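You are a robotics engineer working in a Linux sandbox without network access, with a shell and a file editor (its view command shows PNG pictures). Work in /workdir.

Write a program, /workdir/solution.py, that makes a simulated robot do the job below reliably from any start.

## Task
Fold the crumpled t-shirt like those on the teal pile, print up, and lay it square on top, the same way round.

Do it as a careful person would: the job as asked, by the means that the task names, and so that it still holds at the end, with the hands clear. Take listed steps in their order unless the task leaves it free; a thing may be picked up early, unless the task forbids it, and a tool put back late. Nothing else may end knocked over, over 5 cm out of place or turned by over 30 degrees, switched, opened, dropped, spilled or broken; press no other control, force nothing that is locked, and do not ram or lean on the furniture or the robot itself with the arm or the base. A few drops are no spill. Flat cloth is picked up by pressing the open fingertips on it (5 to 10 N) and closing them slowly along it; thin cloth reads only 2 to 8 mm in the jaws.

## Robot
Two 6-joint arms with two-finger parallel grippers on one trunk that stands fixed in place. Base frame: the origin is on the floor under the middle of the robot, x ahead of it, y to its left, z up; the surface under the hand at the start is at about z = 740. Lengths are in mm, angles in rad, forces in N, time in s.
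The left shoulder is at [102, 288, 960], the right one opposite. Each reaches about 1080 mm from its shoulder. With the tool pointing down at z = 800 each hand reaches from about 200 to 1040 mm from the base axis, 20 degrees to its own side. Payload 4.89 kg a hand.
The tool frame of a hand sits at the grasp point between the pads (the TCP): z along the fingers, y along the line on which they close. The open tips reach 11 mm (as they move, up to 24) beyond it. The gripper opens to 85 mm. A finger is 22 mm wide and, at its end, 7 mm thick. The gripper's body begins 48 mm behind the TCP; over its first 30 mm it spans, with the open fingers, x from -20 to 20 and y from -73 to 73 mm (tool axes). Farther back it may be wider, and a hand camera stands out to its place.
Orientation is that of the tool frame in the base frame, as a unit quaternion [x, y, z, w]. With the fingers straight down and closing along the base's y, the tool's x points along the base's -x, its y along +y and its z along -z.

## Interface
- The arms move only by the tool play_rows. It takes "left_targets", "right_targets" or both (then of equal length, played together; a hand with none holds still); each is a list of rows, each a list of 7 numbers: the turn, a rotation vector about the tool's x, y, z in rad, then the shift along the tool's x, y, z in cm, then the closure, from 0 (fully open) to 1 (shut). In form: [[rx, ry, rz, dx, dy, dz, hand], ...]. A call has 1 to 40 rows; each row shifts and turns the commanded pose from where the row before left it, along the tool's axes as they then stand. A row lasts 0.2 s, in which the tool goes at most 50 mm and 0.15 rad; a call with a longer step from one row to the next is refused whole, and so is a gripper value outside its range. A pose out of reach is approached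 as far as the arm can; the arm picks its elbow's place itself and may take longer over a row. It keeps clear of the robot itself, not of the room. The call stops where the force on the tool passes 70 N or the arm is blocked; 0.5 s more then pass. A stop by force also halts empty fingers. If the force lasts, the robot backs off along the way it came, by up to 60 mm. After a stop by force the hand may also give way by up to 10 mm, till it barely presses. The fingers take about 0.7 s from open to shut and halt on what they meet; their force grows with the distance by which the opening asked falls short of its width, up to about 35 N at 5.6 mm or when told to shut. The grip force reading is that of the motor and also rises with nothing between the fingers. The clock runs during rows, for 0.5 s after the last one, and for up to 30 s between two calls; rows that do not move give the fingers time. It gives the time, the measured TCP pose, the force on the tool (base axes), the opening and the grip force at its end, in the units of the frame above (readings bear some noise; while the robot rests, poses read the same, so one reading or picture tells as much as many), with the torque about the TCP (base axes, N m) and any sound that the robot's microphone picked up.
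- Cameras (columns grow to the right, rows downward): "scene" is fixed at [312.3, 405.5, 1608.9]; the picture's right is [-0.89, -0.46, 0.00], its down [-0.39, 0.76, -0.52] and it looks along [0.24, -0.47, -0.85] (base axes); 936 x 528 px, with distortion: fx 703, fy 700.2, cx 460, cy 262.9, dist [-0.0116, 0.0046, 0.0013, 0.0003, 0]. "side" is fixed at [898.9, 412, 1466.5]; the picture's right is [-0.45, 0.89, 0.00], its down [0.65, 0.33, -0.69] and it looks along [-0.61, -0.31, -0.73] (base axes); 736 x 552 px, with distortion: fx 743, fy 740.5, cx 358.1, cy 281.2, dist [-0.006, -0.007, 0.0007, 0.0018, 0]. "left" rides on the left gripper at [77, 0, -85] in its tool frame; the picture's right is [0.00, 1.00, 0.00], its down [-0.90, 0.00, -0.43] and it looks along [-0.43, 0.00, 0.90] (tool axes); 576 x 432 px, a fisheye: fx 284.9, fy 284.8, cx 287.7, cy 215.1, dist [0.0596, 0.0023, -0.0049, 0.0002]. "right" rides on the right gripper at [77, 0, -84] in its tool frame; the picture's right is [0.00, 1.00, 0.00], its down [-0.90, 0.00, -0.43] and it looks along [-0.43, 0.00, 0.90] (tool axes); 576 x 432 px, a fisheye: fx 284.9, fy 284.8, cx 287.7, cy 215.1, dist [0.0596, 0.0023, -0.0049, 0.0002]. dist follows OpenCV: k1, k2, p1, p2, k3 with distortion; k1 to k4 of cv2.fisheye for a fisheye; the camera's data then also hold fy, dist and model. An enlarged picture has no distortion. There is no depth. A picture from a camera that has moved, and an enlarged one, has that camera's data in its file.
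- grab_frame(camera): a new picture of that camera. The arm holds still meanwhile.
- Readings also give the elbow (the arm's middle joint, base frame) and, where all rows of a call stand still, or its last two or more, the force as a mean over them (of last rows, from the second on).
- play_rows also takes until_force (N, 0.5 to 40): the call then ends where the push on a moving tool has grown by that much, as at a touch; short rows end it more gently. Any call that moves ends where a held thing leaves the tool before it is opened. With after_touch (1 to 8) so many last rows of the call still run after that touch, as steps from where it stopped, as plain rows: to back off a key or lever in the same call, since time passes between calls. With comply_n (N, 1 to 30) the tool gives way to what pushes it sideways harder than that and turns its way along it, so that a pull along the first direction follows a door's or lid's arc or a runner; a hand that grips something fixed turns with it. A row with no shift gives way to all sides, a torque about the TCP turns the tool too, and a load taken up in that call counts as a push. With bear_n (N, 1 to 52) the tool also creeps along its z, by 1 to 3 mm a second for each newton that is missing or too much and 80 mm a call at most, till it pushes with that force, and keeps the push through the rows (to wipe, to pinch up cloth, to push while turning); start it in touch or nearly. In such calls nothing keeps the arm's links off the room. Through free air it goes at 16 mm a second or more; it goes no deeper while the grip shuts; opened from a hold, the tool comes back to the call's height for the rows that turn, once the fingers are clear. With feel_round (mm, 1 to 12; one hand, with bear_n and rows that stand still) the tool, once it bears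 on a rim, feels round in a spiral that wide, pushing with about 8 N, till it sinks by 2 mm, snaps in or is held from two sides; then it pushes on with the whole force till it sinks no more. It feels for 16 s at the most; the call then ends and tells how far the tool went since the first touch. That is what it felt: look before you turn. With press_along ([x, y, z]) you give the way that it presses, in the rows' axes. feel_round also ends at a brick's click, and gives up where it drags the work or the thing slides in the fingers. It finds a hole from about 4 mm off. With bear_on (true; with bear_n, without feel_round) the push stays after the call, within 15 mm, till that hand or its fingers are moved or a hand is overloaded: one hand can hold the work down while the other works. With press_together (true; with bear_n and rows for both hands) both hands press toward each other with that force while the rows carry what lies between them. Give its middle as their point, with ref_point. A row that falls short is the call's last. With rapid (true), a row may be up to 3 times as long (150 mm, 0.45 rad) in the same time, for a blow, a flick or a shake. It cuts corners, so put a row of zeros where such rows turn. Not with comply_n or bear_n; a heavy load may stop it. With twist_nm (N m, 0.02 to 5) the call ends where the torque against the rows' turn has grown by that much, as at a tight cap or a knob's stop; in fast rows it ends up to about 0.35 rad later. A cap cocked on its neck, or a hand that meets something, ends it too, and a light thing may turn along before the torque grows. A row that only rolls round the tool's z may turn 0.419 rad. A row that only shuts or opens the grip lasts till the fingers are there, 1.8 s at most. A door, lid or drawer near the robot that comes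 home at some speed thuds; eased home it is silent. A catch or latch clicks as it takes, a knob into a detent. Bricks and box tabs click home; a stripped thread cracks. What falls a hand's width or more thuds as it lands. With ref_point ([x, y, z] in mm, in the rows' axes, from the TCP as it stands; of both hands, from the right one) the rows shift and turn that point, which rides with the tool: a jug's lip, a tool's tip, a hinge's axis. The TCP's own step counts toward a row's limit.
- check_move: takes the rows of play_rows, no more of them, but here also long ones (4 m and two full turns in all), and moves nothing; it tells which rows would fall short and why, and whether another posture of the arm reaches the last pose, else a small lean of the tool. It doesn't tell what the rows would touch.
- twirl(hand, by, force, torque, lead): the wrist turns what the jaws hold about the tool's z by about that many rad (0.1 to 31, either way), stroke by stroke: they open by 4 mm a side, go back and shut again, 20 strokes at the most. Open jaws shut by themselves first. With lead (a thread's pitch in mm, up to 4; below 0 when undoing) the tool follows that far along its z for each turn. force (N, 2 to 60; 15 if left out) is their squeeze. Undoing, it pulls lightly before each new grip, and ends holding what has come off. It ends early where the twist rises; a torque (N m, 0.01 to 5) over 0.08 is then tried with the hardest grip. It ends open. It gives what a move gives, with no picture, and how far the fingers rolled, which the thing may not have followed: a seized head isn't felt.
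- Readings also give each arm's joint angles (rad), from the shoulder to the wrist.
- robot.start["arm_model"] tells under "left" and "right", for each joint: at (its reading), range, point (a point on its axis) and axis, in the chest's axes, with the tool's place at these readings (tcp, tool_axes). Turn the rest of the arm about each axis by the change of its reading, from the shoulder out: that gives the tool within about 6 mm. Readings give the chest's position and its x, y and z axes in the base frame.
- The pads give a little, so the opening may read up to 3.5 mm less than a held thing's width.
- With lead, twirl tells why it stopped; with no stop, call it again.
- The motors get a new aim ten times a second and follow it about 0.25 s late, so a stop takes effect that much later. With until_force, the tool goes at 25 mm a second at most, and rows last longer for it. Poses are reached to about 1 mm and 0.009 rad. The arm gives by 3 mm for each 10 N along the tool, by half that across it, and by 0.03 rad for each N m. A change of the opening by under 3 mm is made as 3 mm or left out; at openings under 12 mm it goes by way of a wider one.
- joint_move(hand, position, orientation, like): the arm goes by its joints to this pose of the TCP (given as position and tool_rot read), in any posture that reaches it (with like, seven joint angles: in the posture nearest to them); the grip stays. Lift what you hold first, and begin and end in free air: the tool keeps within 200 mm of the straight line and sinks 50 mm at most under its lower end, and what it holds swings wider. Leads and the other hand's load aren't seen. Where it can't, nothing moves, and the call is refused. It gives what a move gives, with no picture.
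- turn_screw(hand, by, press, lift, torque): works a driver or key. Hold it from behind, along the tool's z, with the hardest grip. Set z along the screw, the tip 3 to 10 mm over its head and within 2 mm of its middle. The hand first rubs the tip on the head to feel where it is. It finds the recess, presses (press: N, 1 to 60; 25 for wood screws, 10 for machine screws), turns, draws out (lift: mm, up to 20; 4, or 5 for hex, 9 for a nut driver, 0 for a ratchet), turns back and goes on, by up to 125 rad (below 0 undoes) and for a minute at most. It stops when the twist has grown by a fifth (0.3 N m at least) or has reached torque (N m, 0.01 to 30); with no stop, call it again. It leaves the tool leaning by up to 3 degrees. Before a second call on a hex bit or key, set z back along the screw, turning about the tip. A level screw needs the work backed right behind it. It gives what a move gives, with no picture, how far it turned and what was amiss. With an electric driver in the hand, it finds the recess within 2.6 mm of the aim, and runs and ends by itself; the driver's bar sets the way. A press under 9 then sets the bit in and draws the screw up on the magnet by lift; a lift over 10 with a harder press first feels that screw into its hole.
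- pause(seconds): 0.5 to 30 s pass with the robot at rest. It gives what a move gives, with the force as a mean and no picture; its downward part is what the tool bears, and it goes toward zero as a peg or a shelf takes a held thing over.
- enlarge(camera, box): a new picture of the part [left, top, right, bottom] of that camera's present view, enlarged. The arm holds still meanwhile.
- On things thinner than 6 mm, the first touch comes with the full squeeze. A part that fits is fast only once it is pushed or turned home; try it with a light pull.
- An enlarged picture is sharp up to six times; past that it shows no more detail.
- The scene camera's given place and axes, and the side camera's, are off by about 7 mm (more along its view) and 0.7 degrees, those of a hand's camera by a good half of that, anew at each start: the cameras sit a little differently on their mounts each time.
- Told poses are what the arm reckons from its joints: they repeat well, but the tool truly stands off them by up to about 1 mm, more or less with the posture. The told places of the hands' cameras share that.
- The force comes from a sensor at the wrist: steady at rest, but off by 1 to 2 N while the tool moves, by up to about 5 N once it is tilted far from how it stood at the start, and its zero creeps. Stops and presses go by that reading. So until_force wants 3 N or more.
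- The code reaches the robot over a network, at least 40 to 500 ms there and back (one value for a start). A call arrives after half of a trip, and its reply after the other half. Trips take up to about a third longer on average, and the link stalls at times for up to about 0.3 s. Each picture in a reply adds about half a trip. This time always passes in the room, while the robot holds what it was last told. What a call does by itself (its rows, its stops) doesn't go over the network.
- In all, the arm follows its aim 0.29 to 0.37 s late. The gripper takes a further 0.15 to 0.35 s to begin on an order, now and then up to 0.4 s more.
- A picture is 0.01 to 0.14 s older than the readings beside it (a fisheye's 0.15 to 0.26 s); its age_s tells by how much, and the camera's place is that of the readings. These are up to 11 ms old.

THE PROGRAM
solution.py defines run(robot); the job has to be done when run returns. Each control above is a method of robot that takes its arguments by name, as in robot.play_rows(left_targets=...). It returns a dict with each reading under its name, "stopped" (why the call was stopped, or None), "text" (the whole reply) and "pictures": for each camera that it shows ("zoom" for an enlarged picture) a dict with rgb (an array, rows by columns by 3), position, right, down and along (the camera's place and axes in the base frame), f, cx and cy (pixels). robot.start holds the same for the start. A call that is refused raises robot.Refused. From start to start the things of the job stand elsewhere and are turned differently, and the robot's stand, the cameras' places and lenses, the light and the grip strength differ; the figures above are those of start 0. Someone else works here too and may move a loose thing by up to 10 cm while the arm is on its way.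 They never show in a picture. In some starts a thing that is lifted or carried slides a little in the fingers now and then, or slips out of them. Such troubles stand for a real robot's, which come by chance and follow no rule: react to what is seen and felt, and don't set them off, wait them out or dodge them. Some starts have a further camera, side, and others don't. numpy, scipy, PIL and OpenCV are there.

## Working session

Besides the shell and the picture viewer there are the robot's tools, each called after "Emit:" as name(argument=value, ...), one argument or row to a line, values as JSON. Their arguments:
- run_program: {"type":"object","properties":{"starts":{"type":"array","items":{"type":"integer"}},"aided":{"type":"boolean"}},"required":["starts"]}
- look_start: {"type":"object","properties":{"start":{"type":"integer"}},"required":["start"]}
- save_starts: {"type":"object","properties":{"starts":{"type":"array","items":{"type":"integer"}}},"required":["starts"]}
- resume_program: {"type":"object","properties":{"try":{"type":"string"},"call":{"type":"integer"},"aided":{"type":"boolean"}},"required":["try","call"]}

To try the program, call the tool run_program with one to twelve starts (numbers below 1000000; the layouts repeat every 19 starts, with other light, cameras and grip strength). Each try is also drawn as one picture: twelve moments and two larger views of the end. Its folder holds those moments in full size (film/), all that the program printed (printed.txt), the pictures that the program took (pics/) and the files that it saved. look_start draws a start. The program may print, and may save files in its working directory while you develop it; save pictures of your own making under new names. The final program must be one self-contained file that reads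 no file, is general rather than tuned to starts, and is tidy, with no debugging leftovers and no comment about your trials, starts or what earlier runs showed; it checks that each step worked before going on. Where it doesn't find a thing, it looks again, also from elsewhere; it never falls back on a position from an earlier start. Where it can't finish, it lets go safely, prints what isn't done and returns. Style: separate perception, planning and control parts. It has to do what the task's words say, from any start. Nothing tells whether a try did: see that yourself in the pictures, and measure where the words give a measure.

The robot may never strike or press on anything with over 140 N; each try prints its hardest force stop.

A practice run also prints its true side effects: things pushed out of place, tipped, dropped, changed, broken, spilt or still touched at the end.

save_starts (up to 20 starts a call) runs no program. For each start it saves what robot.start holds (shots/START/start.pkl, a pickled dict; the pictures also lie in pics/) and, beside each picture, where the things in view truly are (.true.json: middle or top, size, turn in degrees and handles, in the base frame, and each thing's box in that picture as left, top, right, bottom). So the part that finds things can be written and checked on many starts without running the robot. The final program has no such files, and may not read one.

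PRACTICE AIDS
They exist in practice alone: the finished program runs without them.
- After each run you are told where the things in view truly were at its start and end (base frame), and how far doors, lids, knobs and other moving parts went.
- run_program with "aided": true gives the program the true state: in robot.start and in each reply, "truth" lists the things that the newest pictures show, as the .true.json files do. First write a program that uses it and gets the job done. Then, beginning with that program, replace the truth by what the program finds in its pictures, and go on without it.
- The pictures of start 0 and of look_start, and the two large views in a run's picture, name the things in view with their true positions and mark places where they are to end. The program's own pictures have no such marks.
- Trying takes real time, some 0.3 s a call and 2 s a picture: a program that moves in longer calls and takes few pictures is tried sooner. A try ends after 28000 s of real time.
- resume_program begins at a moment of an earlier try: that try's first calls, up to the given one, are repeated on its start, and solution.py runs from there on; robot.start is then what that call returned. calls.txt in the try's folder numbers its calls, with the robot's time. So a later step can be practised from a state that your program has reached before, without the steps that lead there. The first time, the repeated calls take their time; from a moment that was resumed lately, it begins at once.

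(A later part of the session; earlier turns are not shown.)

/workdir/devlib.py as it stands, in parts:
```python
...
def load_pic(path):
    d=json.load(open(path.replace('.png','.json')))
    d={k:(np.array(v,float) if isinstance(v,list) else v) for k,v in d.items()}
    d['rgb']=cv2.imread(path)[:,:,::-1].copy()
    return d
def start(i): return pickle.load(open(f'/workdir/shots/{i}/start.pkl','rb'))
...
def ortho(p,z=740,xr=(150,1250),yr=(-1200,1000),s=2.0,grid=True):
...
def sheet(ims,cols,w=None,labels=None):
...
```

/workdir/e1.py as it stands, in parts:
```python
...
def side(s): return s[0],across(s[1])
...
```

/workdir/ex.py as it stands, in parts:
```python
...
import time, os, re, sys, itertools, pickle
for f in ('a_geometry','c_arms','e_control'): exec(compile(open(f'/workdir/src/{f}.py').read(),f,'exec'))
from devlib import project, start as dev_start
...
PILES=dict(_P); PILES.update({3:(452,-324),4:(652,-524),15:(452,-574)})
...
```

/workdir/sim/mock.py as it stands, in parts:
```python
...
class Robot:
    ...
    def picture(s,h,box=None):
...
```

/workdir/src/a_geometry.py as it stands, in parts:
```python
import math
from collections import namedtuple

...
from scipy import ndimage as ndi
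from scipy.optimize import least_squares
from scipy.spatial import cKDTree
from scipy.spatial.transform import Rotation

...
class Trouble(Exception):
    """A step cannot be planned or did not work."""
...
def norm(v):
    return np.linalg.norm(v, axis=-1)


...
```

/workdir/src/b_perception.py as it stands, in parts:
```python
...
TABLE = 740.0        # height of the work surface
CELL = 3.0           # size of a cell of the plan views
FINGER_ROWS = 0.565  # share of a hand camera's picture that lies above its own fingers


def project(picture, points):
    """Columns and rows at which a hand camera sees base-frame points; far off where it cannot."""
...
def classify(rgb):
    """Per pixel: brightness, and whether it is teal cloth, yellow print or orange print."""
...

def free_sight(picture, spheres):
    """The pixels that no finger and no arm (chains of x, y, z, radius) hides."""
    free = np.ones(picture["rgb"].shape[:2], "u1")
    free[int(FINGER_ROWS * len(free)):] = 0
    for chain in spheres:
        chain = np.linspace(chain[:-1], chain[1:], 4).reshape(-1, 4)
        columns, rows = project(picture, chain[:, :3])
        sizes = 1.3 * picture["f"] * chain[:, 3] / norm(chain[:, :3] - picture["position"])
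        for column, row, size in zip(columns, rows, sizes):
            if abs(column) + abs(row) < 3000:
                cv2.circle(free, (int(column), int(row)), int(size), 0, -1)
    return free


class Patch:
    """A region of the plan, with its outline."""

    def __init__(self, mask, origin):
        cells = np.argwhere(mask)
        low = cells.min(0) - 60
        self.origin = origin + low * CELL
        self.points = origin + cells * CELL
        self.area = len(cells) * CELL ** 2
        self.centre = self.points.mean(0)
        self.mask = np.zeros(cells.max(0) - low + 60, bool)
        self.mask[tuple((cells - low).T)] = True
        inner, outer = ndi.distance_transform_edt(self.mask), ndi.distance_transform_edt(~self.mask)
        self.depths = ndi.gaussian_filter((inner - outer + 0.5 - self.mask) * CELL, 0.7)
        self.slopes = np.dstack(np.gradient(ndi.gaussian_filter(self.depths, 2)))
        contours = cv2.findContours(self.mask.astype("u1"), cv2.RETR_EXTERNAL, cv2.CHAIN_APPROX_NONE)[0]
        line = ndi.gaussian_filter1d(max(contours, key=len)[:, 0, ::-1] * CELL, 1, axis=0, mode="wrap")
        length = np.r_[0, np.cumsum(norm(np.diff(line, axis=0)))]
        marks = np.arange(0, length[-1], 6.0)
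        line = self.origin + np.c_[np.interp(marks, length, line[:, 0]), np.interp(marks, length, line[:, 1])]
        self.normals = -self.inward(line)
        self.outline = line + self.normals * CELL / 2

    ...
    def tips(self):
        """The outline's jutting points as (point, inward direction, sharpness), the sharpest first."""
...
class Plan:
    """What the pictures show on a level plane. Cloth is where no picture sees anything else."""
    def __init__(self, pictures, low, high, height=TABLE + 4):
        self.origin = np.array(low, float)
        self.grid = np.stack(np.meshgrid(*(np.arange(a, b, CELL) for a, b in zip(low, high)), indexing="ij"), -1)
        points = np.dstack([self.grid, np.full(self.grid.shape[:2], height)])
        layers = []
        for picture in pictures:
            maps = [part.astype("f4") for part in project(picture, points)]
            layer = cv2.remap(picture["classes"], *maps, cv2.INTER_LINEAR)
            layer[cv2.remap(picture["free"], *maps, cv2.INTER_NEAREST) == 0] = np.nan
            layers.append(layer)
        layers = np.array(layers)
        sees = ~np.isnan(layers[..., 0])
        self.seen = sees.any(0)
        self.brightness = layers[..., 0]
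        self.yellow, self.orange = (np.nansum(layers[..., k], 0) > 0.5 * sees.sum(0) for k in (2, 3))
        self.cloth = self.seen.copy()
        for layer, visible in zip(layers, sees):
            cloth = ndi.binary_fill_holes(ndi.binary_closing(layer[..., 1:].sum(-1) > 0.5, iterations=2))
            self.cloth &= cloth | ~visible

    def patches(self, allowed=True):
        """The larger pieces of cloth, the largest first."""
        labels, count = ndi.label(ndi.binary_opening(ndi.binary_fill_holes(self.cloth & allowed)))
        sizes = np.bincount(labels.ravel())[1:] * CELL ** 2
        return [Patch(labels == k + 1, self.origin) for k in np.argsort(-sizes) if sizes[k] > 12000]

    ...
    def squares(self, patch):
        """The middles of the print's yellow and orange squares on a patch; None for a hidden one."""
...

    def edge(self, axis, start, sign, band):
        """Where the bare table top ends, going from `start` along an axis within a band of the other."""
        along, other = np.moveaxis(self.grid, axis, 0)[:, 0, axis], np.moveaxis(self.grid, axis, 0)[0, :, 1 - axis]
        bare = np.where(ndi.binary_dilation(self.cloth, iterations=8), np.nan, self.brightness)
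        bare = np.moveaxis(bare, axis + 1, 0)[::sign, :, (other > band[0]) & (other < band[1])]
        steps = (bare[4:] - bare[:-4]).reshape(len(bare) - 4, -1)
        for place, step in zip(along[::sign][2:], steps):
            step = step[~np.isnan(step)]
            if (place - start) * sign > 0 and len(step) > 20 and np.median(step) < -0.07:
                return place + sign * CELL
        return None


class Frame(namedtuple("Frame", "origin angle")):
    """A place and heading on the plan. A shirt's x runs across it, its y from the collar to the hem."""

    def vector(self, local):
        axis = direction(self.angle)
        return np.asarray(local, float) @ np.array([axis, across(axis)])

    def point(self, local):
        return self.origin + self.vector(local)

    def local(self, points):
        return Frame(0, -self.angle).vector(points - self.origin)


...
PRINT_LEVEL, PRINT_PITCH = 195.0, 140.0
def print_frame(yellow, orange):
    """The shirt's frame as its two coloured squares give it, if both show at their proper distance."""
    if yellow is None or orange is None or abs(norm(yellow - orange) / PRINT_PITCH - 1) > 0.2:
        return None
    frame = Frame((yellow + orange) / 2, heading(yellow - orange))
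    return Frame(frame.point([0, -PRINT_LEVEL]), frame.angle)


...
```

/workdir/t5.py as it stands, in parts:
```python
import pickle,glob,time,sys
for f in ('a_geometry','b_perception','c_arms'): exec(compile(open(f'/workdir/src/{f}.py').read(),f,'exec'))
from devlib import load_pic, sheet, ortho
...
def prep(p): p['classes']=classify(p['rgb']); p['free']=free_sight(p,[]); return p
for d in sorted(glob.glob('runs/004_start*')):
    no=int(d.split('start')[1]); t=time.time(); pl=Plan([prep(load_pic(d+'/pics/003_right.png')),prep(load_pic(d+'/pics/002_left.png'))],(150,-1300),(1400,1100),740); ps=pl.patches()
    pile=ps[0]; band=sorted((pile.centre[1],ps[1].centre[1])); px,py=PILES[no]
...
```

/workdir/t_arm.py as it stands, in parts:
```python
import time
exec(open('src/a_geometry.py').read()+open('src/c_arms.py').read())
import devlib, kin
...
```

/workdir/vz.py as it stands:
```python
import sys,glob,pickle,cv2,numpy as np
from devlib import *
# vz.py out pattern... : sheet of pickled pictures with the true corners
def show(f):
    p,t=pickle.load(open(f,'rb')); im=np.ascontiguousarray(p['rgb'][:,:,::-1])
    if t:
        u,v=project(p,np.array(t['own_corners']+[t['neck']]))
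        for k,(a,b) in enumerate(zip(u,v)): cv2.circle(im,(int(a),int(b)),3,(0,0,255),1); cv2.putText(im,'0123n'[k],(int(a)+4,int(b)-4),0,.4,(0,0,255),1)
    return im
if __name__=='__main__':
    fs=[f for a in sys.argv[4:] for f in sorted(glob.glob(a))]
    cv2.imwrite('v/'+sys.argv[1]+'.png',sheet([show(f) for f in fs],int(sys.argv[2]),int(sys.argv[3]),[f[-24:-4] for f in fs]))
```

View /workdir/v/a.png

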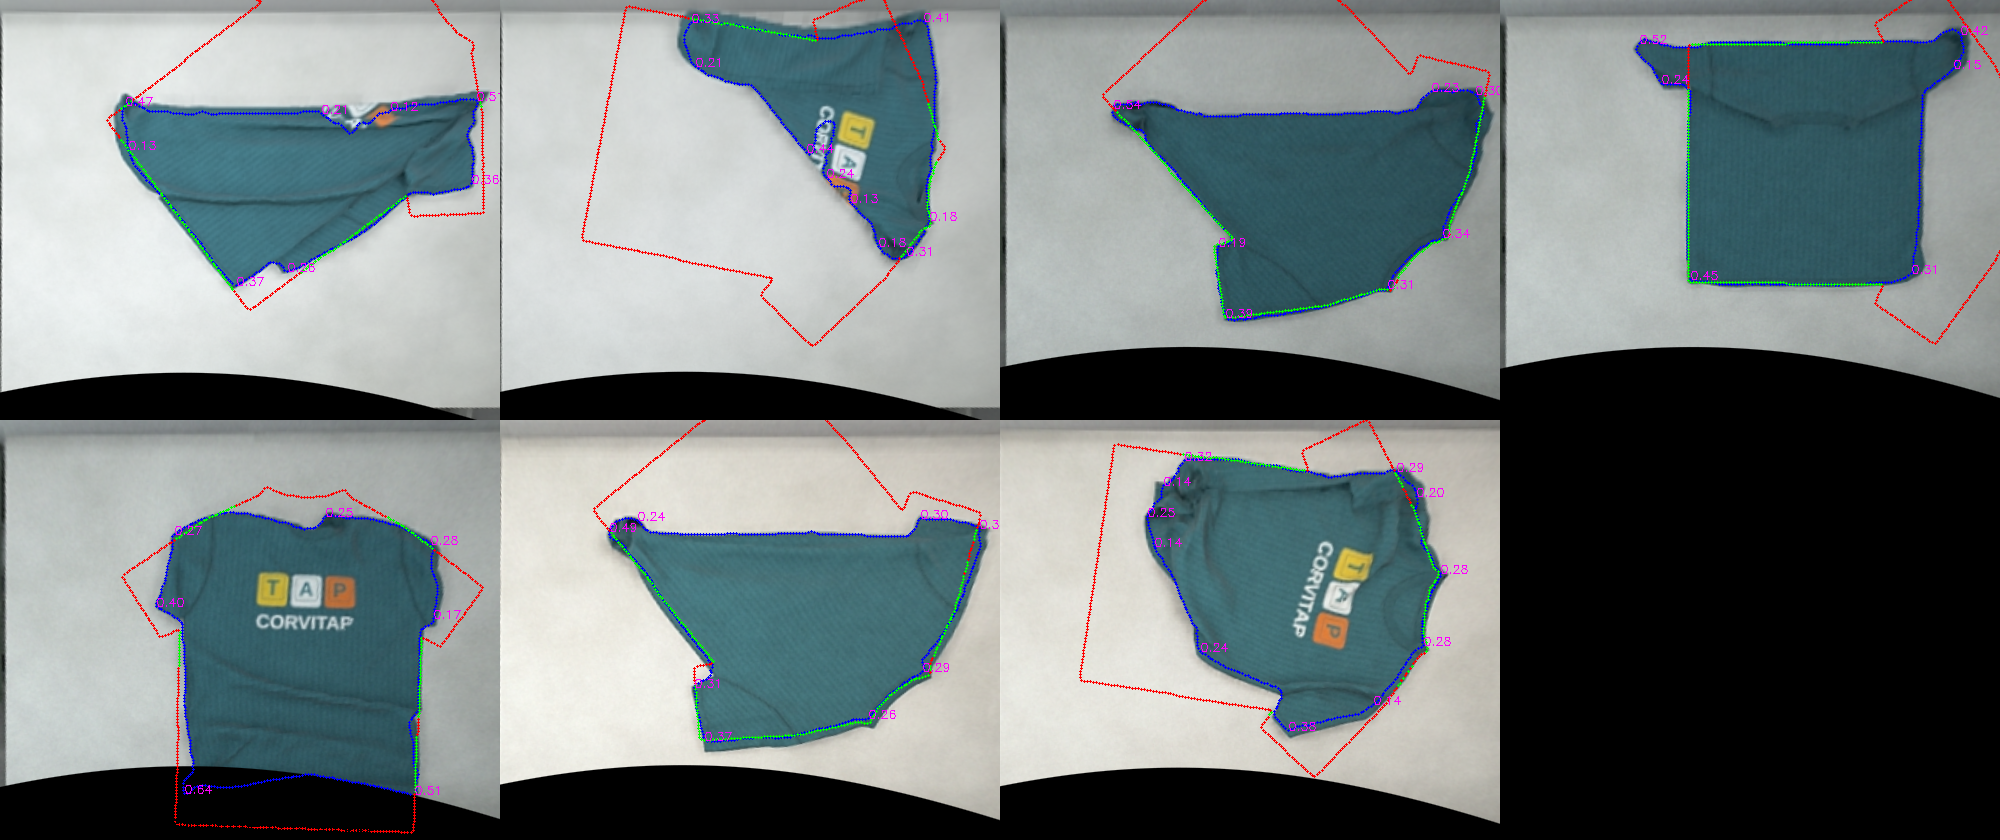

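```bash
cd /workdir; export OMP_NUM_THREADS=1; python3 vz.py a 3 576 runs/005_start9/p026_look.pkl runs/005_start9/p027_look.pkl runs/005_start9/p028_look.pkl runs/005_start9/p021_stretch.pkl runs/005_start9/p035_stretch.pkl runs/005_start12/p028_look.pkl; python3 -c "
from devlib import *
s=start(0); print(np.array(s['arm_model']['left']['range']).round(2).tolist()); print(np.array(s['arm_model']['right']['range']).round(2).tolist())
for i in range(19):
    s=start(i); print(i,s['left_position'],s['right_position'],s['left_tool_rot'],list(s['pictures']))
"
```

```text
[[-2.97, 2.97], [-1.66, 1.95], [0.0, 0.0], [0.03, 2.86], [-1.15, 4.76], [-2.97, 2.97], [-3.05, 3.05]]
[[-2.97, 2.97], [-1.66, 1.95], [0.0, 0.0], [0.03, 2.86], [-1.15, 4.76], [-2.97, 2.97], [-3.05, 3.05]]
0 [472.6, 409.8, 1102.1] [560.7, -14.2, 1073.8] [0.0, 1.0, 0.0, 0.0] ['scene', 'right', 'left', 'side']
1 [547.6, 119.8, 1041.2] [638.1, -309.9, 1029.9] [-0.001, 1.0, -0.001, 0.0] ['scene', 'right', 'left', 'side']
2 [437.1, 445.0, 1036.7] [472.3, -40.8, 1114.4] [0.0, 1.0, 0.0, 0.0] ['scene', 'right', 'left', 'side']
3 [489.0, 458.3, 1069.7] [560.5, 16.9, 1095.1] [0.0, 1.0, 0.0, 0.0] ['scene', 'right', 'left', 'side']
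4 [618.0, 311.3, 1122.8] [542.9, -139.7, 1100.0] [0.0, 1.0, 0.0, 0.001] ['scene', 'right', 'left', 'side']
5 [526.7, 509.8, 1052.1] [559.9, 24.3, 1069.0] [0.0, 1.0, 0.0, 0.0] ['scene', 'right', 'left', 'side']
6 [579.6, 471.9, 1037.1] [535.2, -166.5, 1086.1] [0.0, 1.0, 0.0, 0.0] ['scene', 'right', 'left', 'side']
7 [668.2, 329.0, 1087.3] [578.5, -223.8, 1028.1] [0.001, 1.0, 0.0, 0.0] ['scene', 'right', 'left', 'side']
8 [567.8, 320.9, 1104.3] [534.4, -167.3, 1019.3] [0.0, 1.0, 0.0, 0.001] ['scene', 'right', 'left', 'side']
9 [648.5, 343.7, 1017.3] [610.4, -204.9, 1081.9] [0.0, 1.0, 0.0, 0.0] ['scene', 'right', 'left', 'side']
10 [671.0, 345.5, 1079.9] [590.8, -224.0, 1045.9] [0.0, 1.0, 0.0, 0.0] ['scene', 'right', 'left', 'side']
11 [605.2, 239.2, 1066.4] [520.6, -284.9, 1058.5] [0.001, 1.0, 0.0, 0.0] ['scene', 'right', 'left', 'side']
12 [548.7, 115.0, 1013.1] [652.1, -396.3, 1047.3] [0.0, 1.0, 0.0, 0.0] ['scene', 'right', 'left', 'side']
13 [554.3, 210.7, 1023.3] [622.2, -214.4, 1071.8] [0.0, 1.0, 0.0, 0.0] ['scene', 'right', 'left', 'side']
14 [474.4, -2.3, 1118.5] [465.7, -637.0, 1032.7] [0.0, 1.0, 0.0, 0.0] ['scene', 'right', 'left', 'side']
15 [567.1, 363.5, 1036.8] [545.5, -128.6, 1103.9] [0.0, 1.0, 0.0, 0.0] ['scene', 'right', 'left', 'side']
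16 [550.2, 107.0, 1117.1] [623.3, -408.2, 1013.3] [0.0, 1.0, 0.0, 0.0] ['scene', 'right', 'left', 'side']
17 [469.7, 557.5, 1117.8] [559.0, -42.9, 1068.5] [0.0, 1.0, 0.0, 0.0] ['scene', 'right', 'left', 'side']
18 [573.0, 265.5, 1057.0] [571.2, -216.9, 1111.5] [-0.002, 1.0, -0.001, -0.001] ['scene', 'right', 'left', 'side']
```

View /workdir/v/a.png

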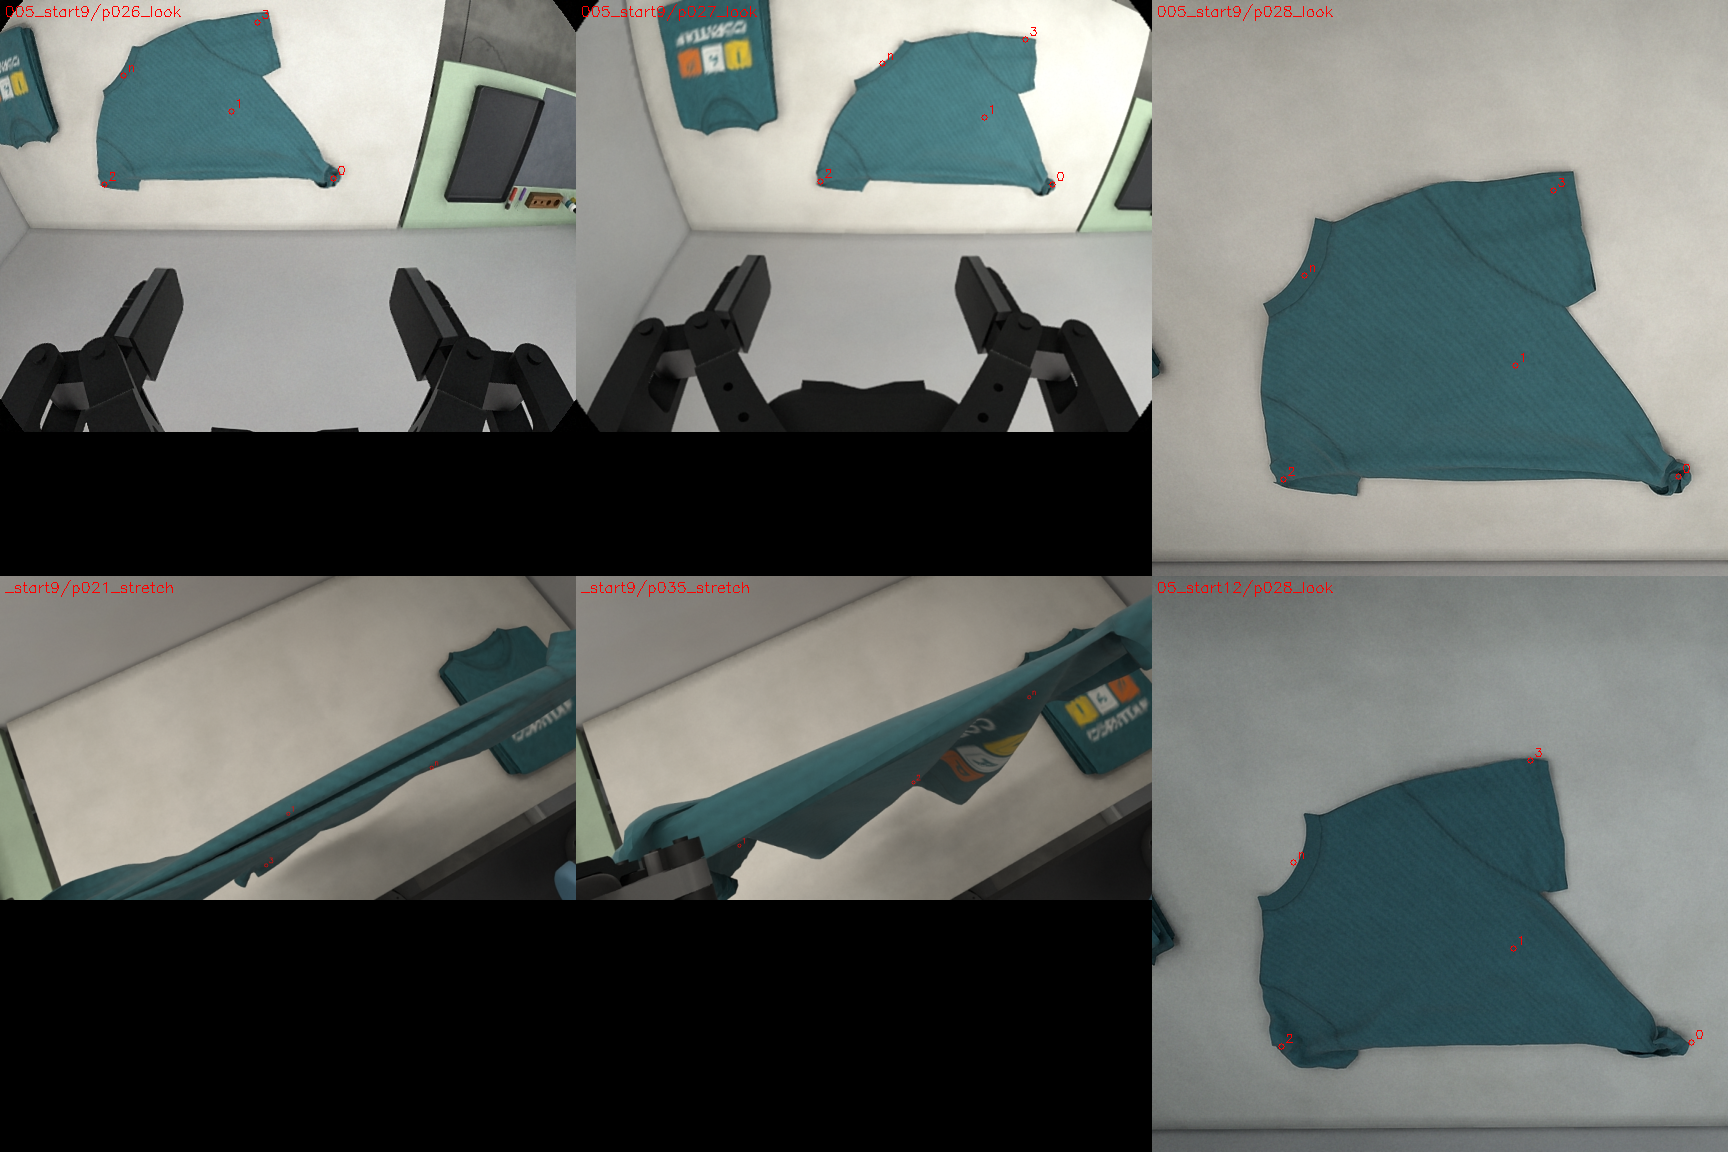

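```bash
cd /workdir; export OMP_NUM_THREADS=1
python3 - <<'E'
import re
s=open('src/a_geometry.py').read()
s=s.replace("from scipy.optimize import least_squares\nfrom scipy.spatial import cKDTree\n","").replace("import math\n","import itertools\nimport math\n")
open('src/a_geometry.py','w').write(s)
s=open('src/b_perception.py').read()
s=s.replace('''CELL = 3.0           # size of a cell of the plan views
FINGER_ROWS = 0.565  # share of a hand camera's picture that lies above its own fingers
''','''CELL = 3.0           # size of a cell of the plan views
''')
a=s.index('def free_sight'); b=s.index('class Patch')
s=s[:a]+'''def free_sight(picture, chains):
    """The pixels that no finger and no arm (chains of spheres: x, y, z, radius) hides."""
    free = np.ones(picture["rgb"].shape[:2], "u1")
    free[int(0.8 * len(free)):] = 0
    for chain in chains:
        chain = np.linspace(chain[:-1], chain[1:], 6).reshape(-1, 4)
        columns, rows = project(picture, chain[:, :3])
        sizes = 1.3 * picture["f"] * chain[:, 3] / norm(chain[:, :3] - picture["position"])
        for column, row, size in zip(columns, rows, sizes):
            if abs(column) + abs(row) < 3000:
                cv2.circle(free, (int(column), int(row)), int(size), 0, -1)
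    return free


def signed_depth(mask):
    """How far each cell lies inside a region; negative outside."""
    return (ndi.distance_transform_edt(mask) - ndi.distance_transform_edt(~mask) + 0.5 - mask) * CELL


'''+s[b:]
s=s.replace('''        inner, outer = ndi.distance_transform_edt(self.mask), ndi.distance_transform_edt(~self.mask)
        self.depths = ndi.gaussian_filter((inner - outer + 0.5 - self.mask) * CELL, 0.7)
''','''        self.depths = ndi.gaussian_filter(signed_depth(self.mask), 0.7)
''')
s=s.replace('''        self.yellow, self.orange = (np.nansum(layers[..., k], 0) > 0.5 * sees.sum(0) for k in (2, 3))
        self.cloth = self.seen.copy()
        for layer, visible in zip(layers, sees):
            cloth = ndi.binary_fill_holes(ndi.binary_closing(layer[..., 1:].sum(-1) > 0.5, iterations=2))
            self.cloth &= cloth | ~visible
''','''        self.yellow, self.orange = (np.nansum(layers[..., k], 0) > 0.4 * sees.sum(0) for k in (2, 3))
        depths = np.zeros(sees.shape)
        for depth, layer, visible in zip(depths, layers, sees):
            cloth = ndi.binary_fill_holes(ndi.binary_closing(layer[..., 1:].sum(-1) > 0.5, iterations=2))
            depth[visible] = signed_depth(cloth | ~visible)[visible]
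        self.cloth = (depths.sum(0) > 0) & (depths.min(0) > -5)
''')
a=s.index('    def edge('); b=s.index('class Frame')
s=s[:a]+'''    def edge(self, axis, start, sign, band):
        """Where the bare table top ends, going from `start` along an axis within a band of the other."""
        grid = np.moveaxis(self.grid, axis, 0)[::sign]
        along, other = grid[:, 0, axis], grid[0, :, 1 - axis]
        bare = np.where(ndi.binary_dilation(self.cloth, iterations=8), np.nan, self.brightness)
        bare = np.moveaxis(bare, axis + 1, 0)[::sign, :, (other > band[0]) & (other < band[1])]
        steps = (bare[4:] - bare[:-4]).reshape(len(bare) - 4, -1)
        for place, step in zip(along[2:], steps):
            step = step[~np.isnan(step)]
            if (place - start) * sign > 0 and len(step) > 20 and np.median(step) < -0.07:
                return place + sign * CELL
        raise Trouble("an edge of the table is not in view")


'''+s[b:]
s+='''

class Block(namedtuple("Block", "frame width length")):
    """The rectangle of a folded shirt; the frame's origin is the middle of its collar end."""

    def centre(self):
        return self.frame.point([0, self.length / 2])

    def distance(self, points):
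        return (abs(self.frame.local(points) - [0, self.length / 2]) - [self.width / 2, self.length / 2]).max(-1)


Room = namedtuple("Room", "front back right left height pile pile_top")


def boxiness(patch):
    """The share of its smallest enclosing rectangle that a patch fills."""
    return patch.area / np.prod(np.array(cv2.minAreaRect(patch.points.astype("f4"))[1]) + CELL)


def squared_frame(patch, frame):
    """A shirt's frame, turned about its print until it runs along the patch's long edges."""
    pivot, angle = frame.point([0, PRINT_LEVEL]), frame.angle
    for _ in range(2):
        turned = Frame(pivot, angle)
        points, normals = turned.local(patch.outline), Frame(0, -angle).vector(patch.normals)
        sides = [points[side * normals[:, 0] > 0.9] for side in (1, -1)]
        angle -= np.mean([np.polyfit(side[:, 1], side[:, 0], 1)[0] for side in sides if len(side) > 10] or [0])
    return Frame(Frame(pivot, angle).point([0, -PRINT_LEVEL]), angle)


def borders(patch, frame):
    """A folded shirt's outline points in its frame: the side at -x, the side at +x, the end at +y."""
    points, normals = frame.local(patch.outline), Frame(0, -frame.angle).vector(patch.normals)
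    return points[normals[:, 0] < -0.7], points[normals[:, 0] > 0.7], points[normals[:, 1] > 0.7]


def measure_pile(pictures, near):
    """The top shirt of the pile and its height, from two pictures of its print."""
    def print_on(views, height):
        plan = Plan(views, near - 330, near + 330, height)
        patch = max(plan.patches(), key=lambda p: p.depth(near), default=None)
        frame = patch and print_frame(*plan.squares(patch))
        if not frame:
            raise Trouble("the pile's print is not in view")
        return patch, frame

    eyes = np.array([picture["position"] for picture in pictures])
    spots = np.array([print_on([picture], TABLE)[1].point([0, PRINT_LEVEL]) for picture in pictures])
    slopes = (eyes[:, :2] - spots) / (eyes[:, 2:] - TABLE)
    top = TABLE - (spots[0] - spots[1]) @ (slopes[0] - slopes[1]) / norm(slopes[0] - slopes[1]) ** 2
    patch, frame = print_on(pictures, top)
    frame = squared_frame(patch, frame)
    low, high, end = borders(patch, frame)
    return Block(frame, 2 * min(-np.median(low[:, 0]), np.median(high[:, 0])), np.median(end[:, 1])), top


def measure_room(pictures, pile, pile_top):
    plan = Plan(pictures, (100, -1400), (1500, 1400), TABLE)
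    x, y = pile.centre()
    front, back = (plan.edge(0, x, sign, (y - 150, y + 900)) for sign in (-1, 1))
    right, left = (plan.edge(1, y, sign, (front + 20, back - 60)) for sign in (-1, 1))
    return Room(front, back, right, left, TABLE, pile, pile_top)
'''
open('src/b_perception.py','w').write(s)
E
python3 - <<'E'
import pickle,glob,time,sys
for f in ('a_geometry','b_perception','c_arms'): exec(compile(open(f'/workdir/src/{f}.py').read(),f,'exec'))
from devlib import load_pic, sheet, ortho
from ex import PILES
def prep(p): p['classes']=classify(p['rgb']); p['free']=free_sight(p,[]); p['free'][245:]=0; return p
ims=[]
for d in sorted(glob.glob('runs/004_start*')):
    no=int(d.split('start')[1]); pics=[prep(load_pic(d+'/pics/003_right.png')),prep(load_pic(d+'/pics/002_left.png'))]; pl=Plan(pics,(150,-1300),(1400,1100)); p=pl.patches()[1]; cx,cy=p.centre
    im=np.ascontiguousarray(ortho(pics[1],744,(cx-180,cx+180),(cy-180,cy+180),1.2,False)); uv=lambda q:tuple(int(x) for x in ((cy+180-q[1])/1.2,(cx+180-q[0])/1.2))
    for q in p.outline: cv2.circle(im,uv(q),1,(255,0,0),-1)
    for q,u,s in p.tips(): cv2.putText(im,f'{s:.2f}',uv(q),0,.5,(255,0,255),1); cv2.line(im,uv(q),uv(q+u*30),(0,0,255))
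    ims.append(im)
cv2.imwrite('v/a.png',sheet(ims,6))
E
```

```text
(no output)
```

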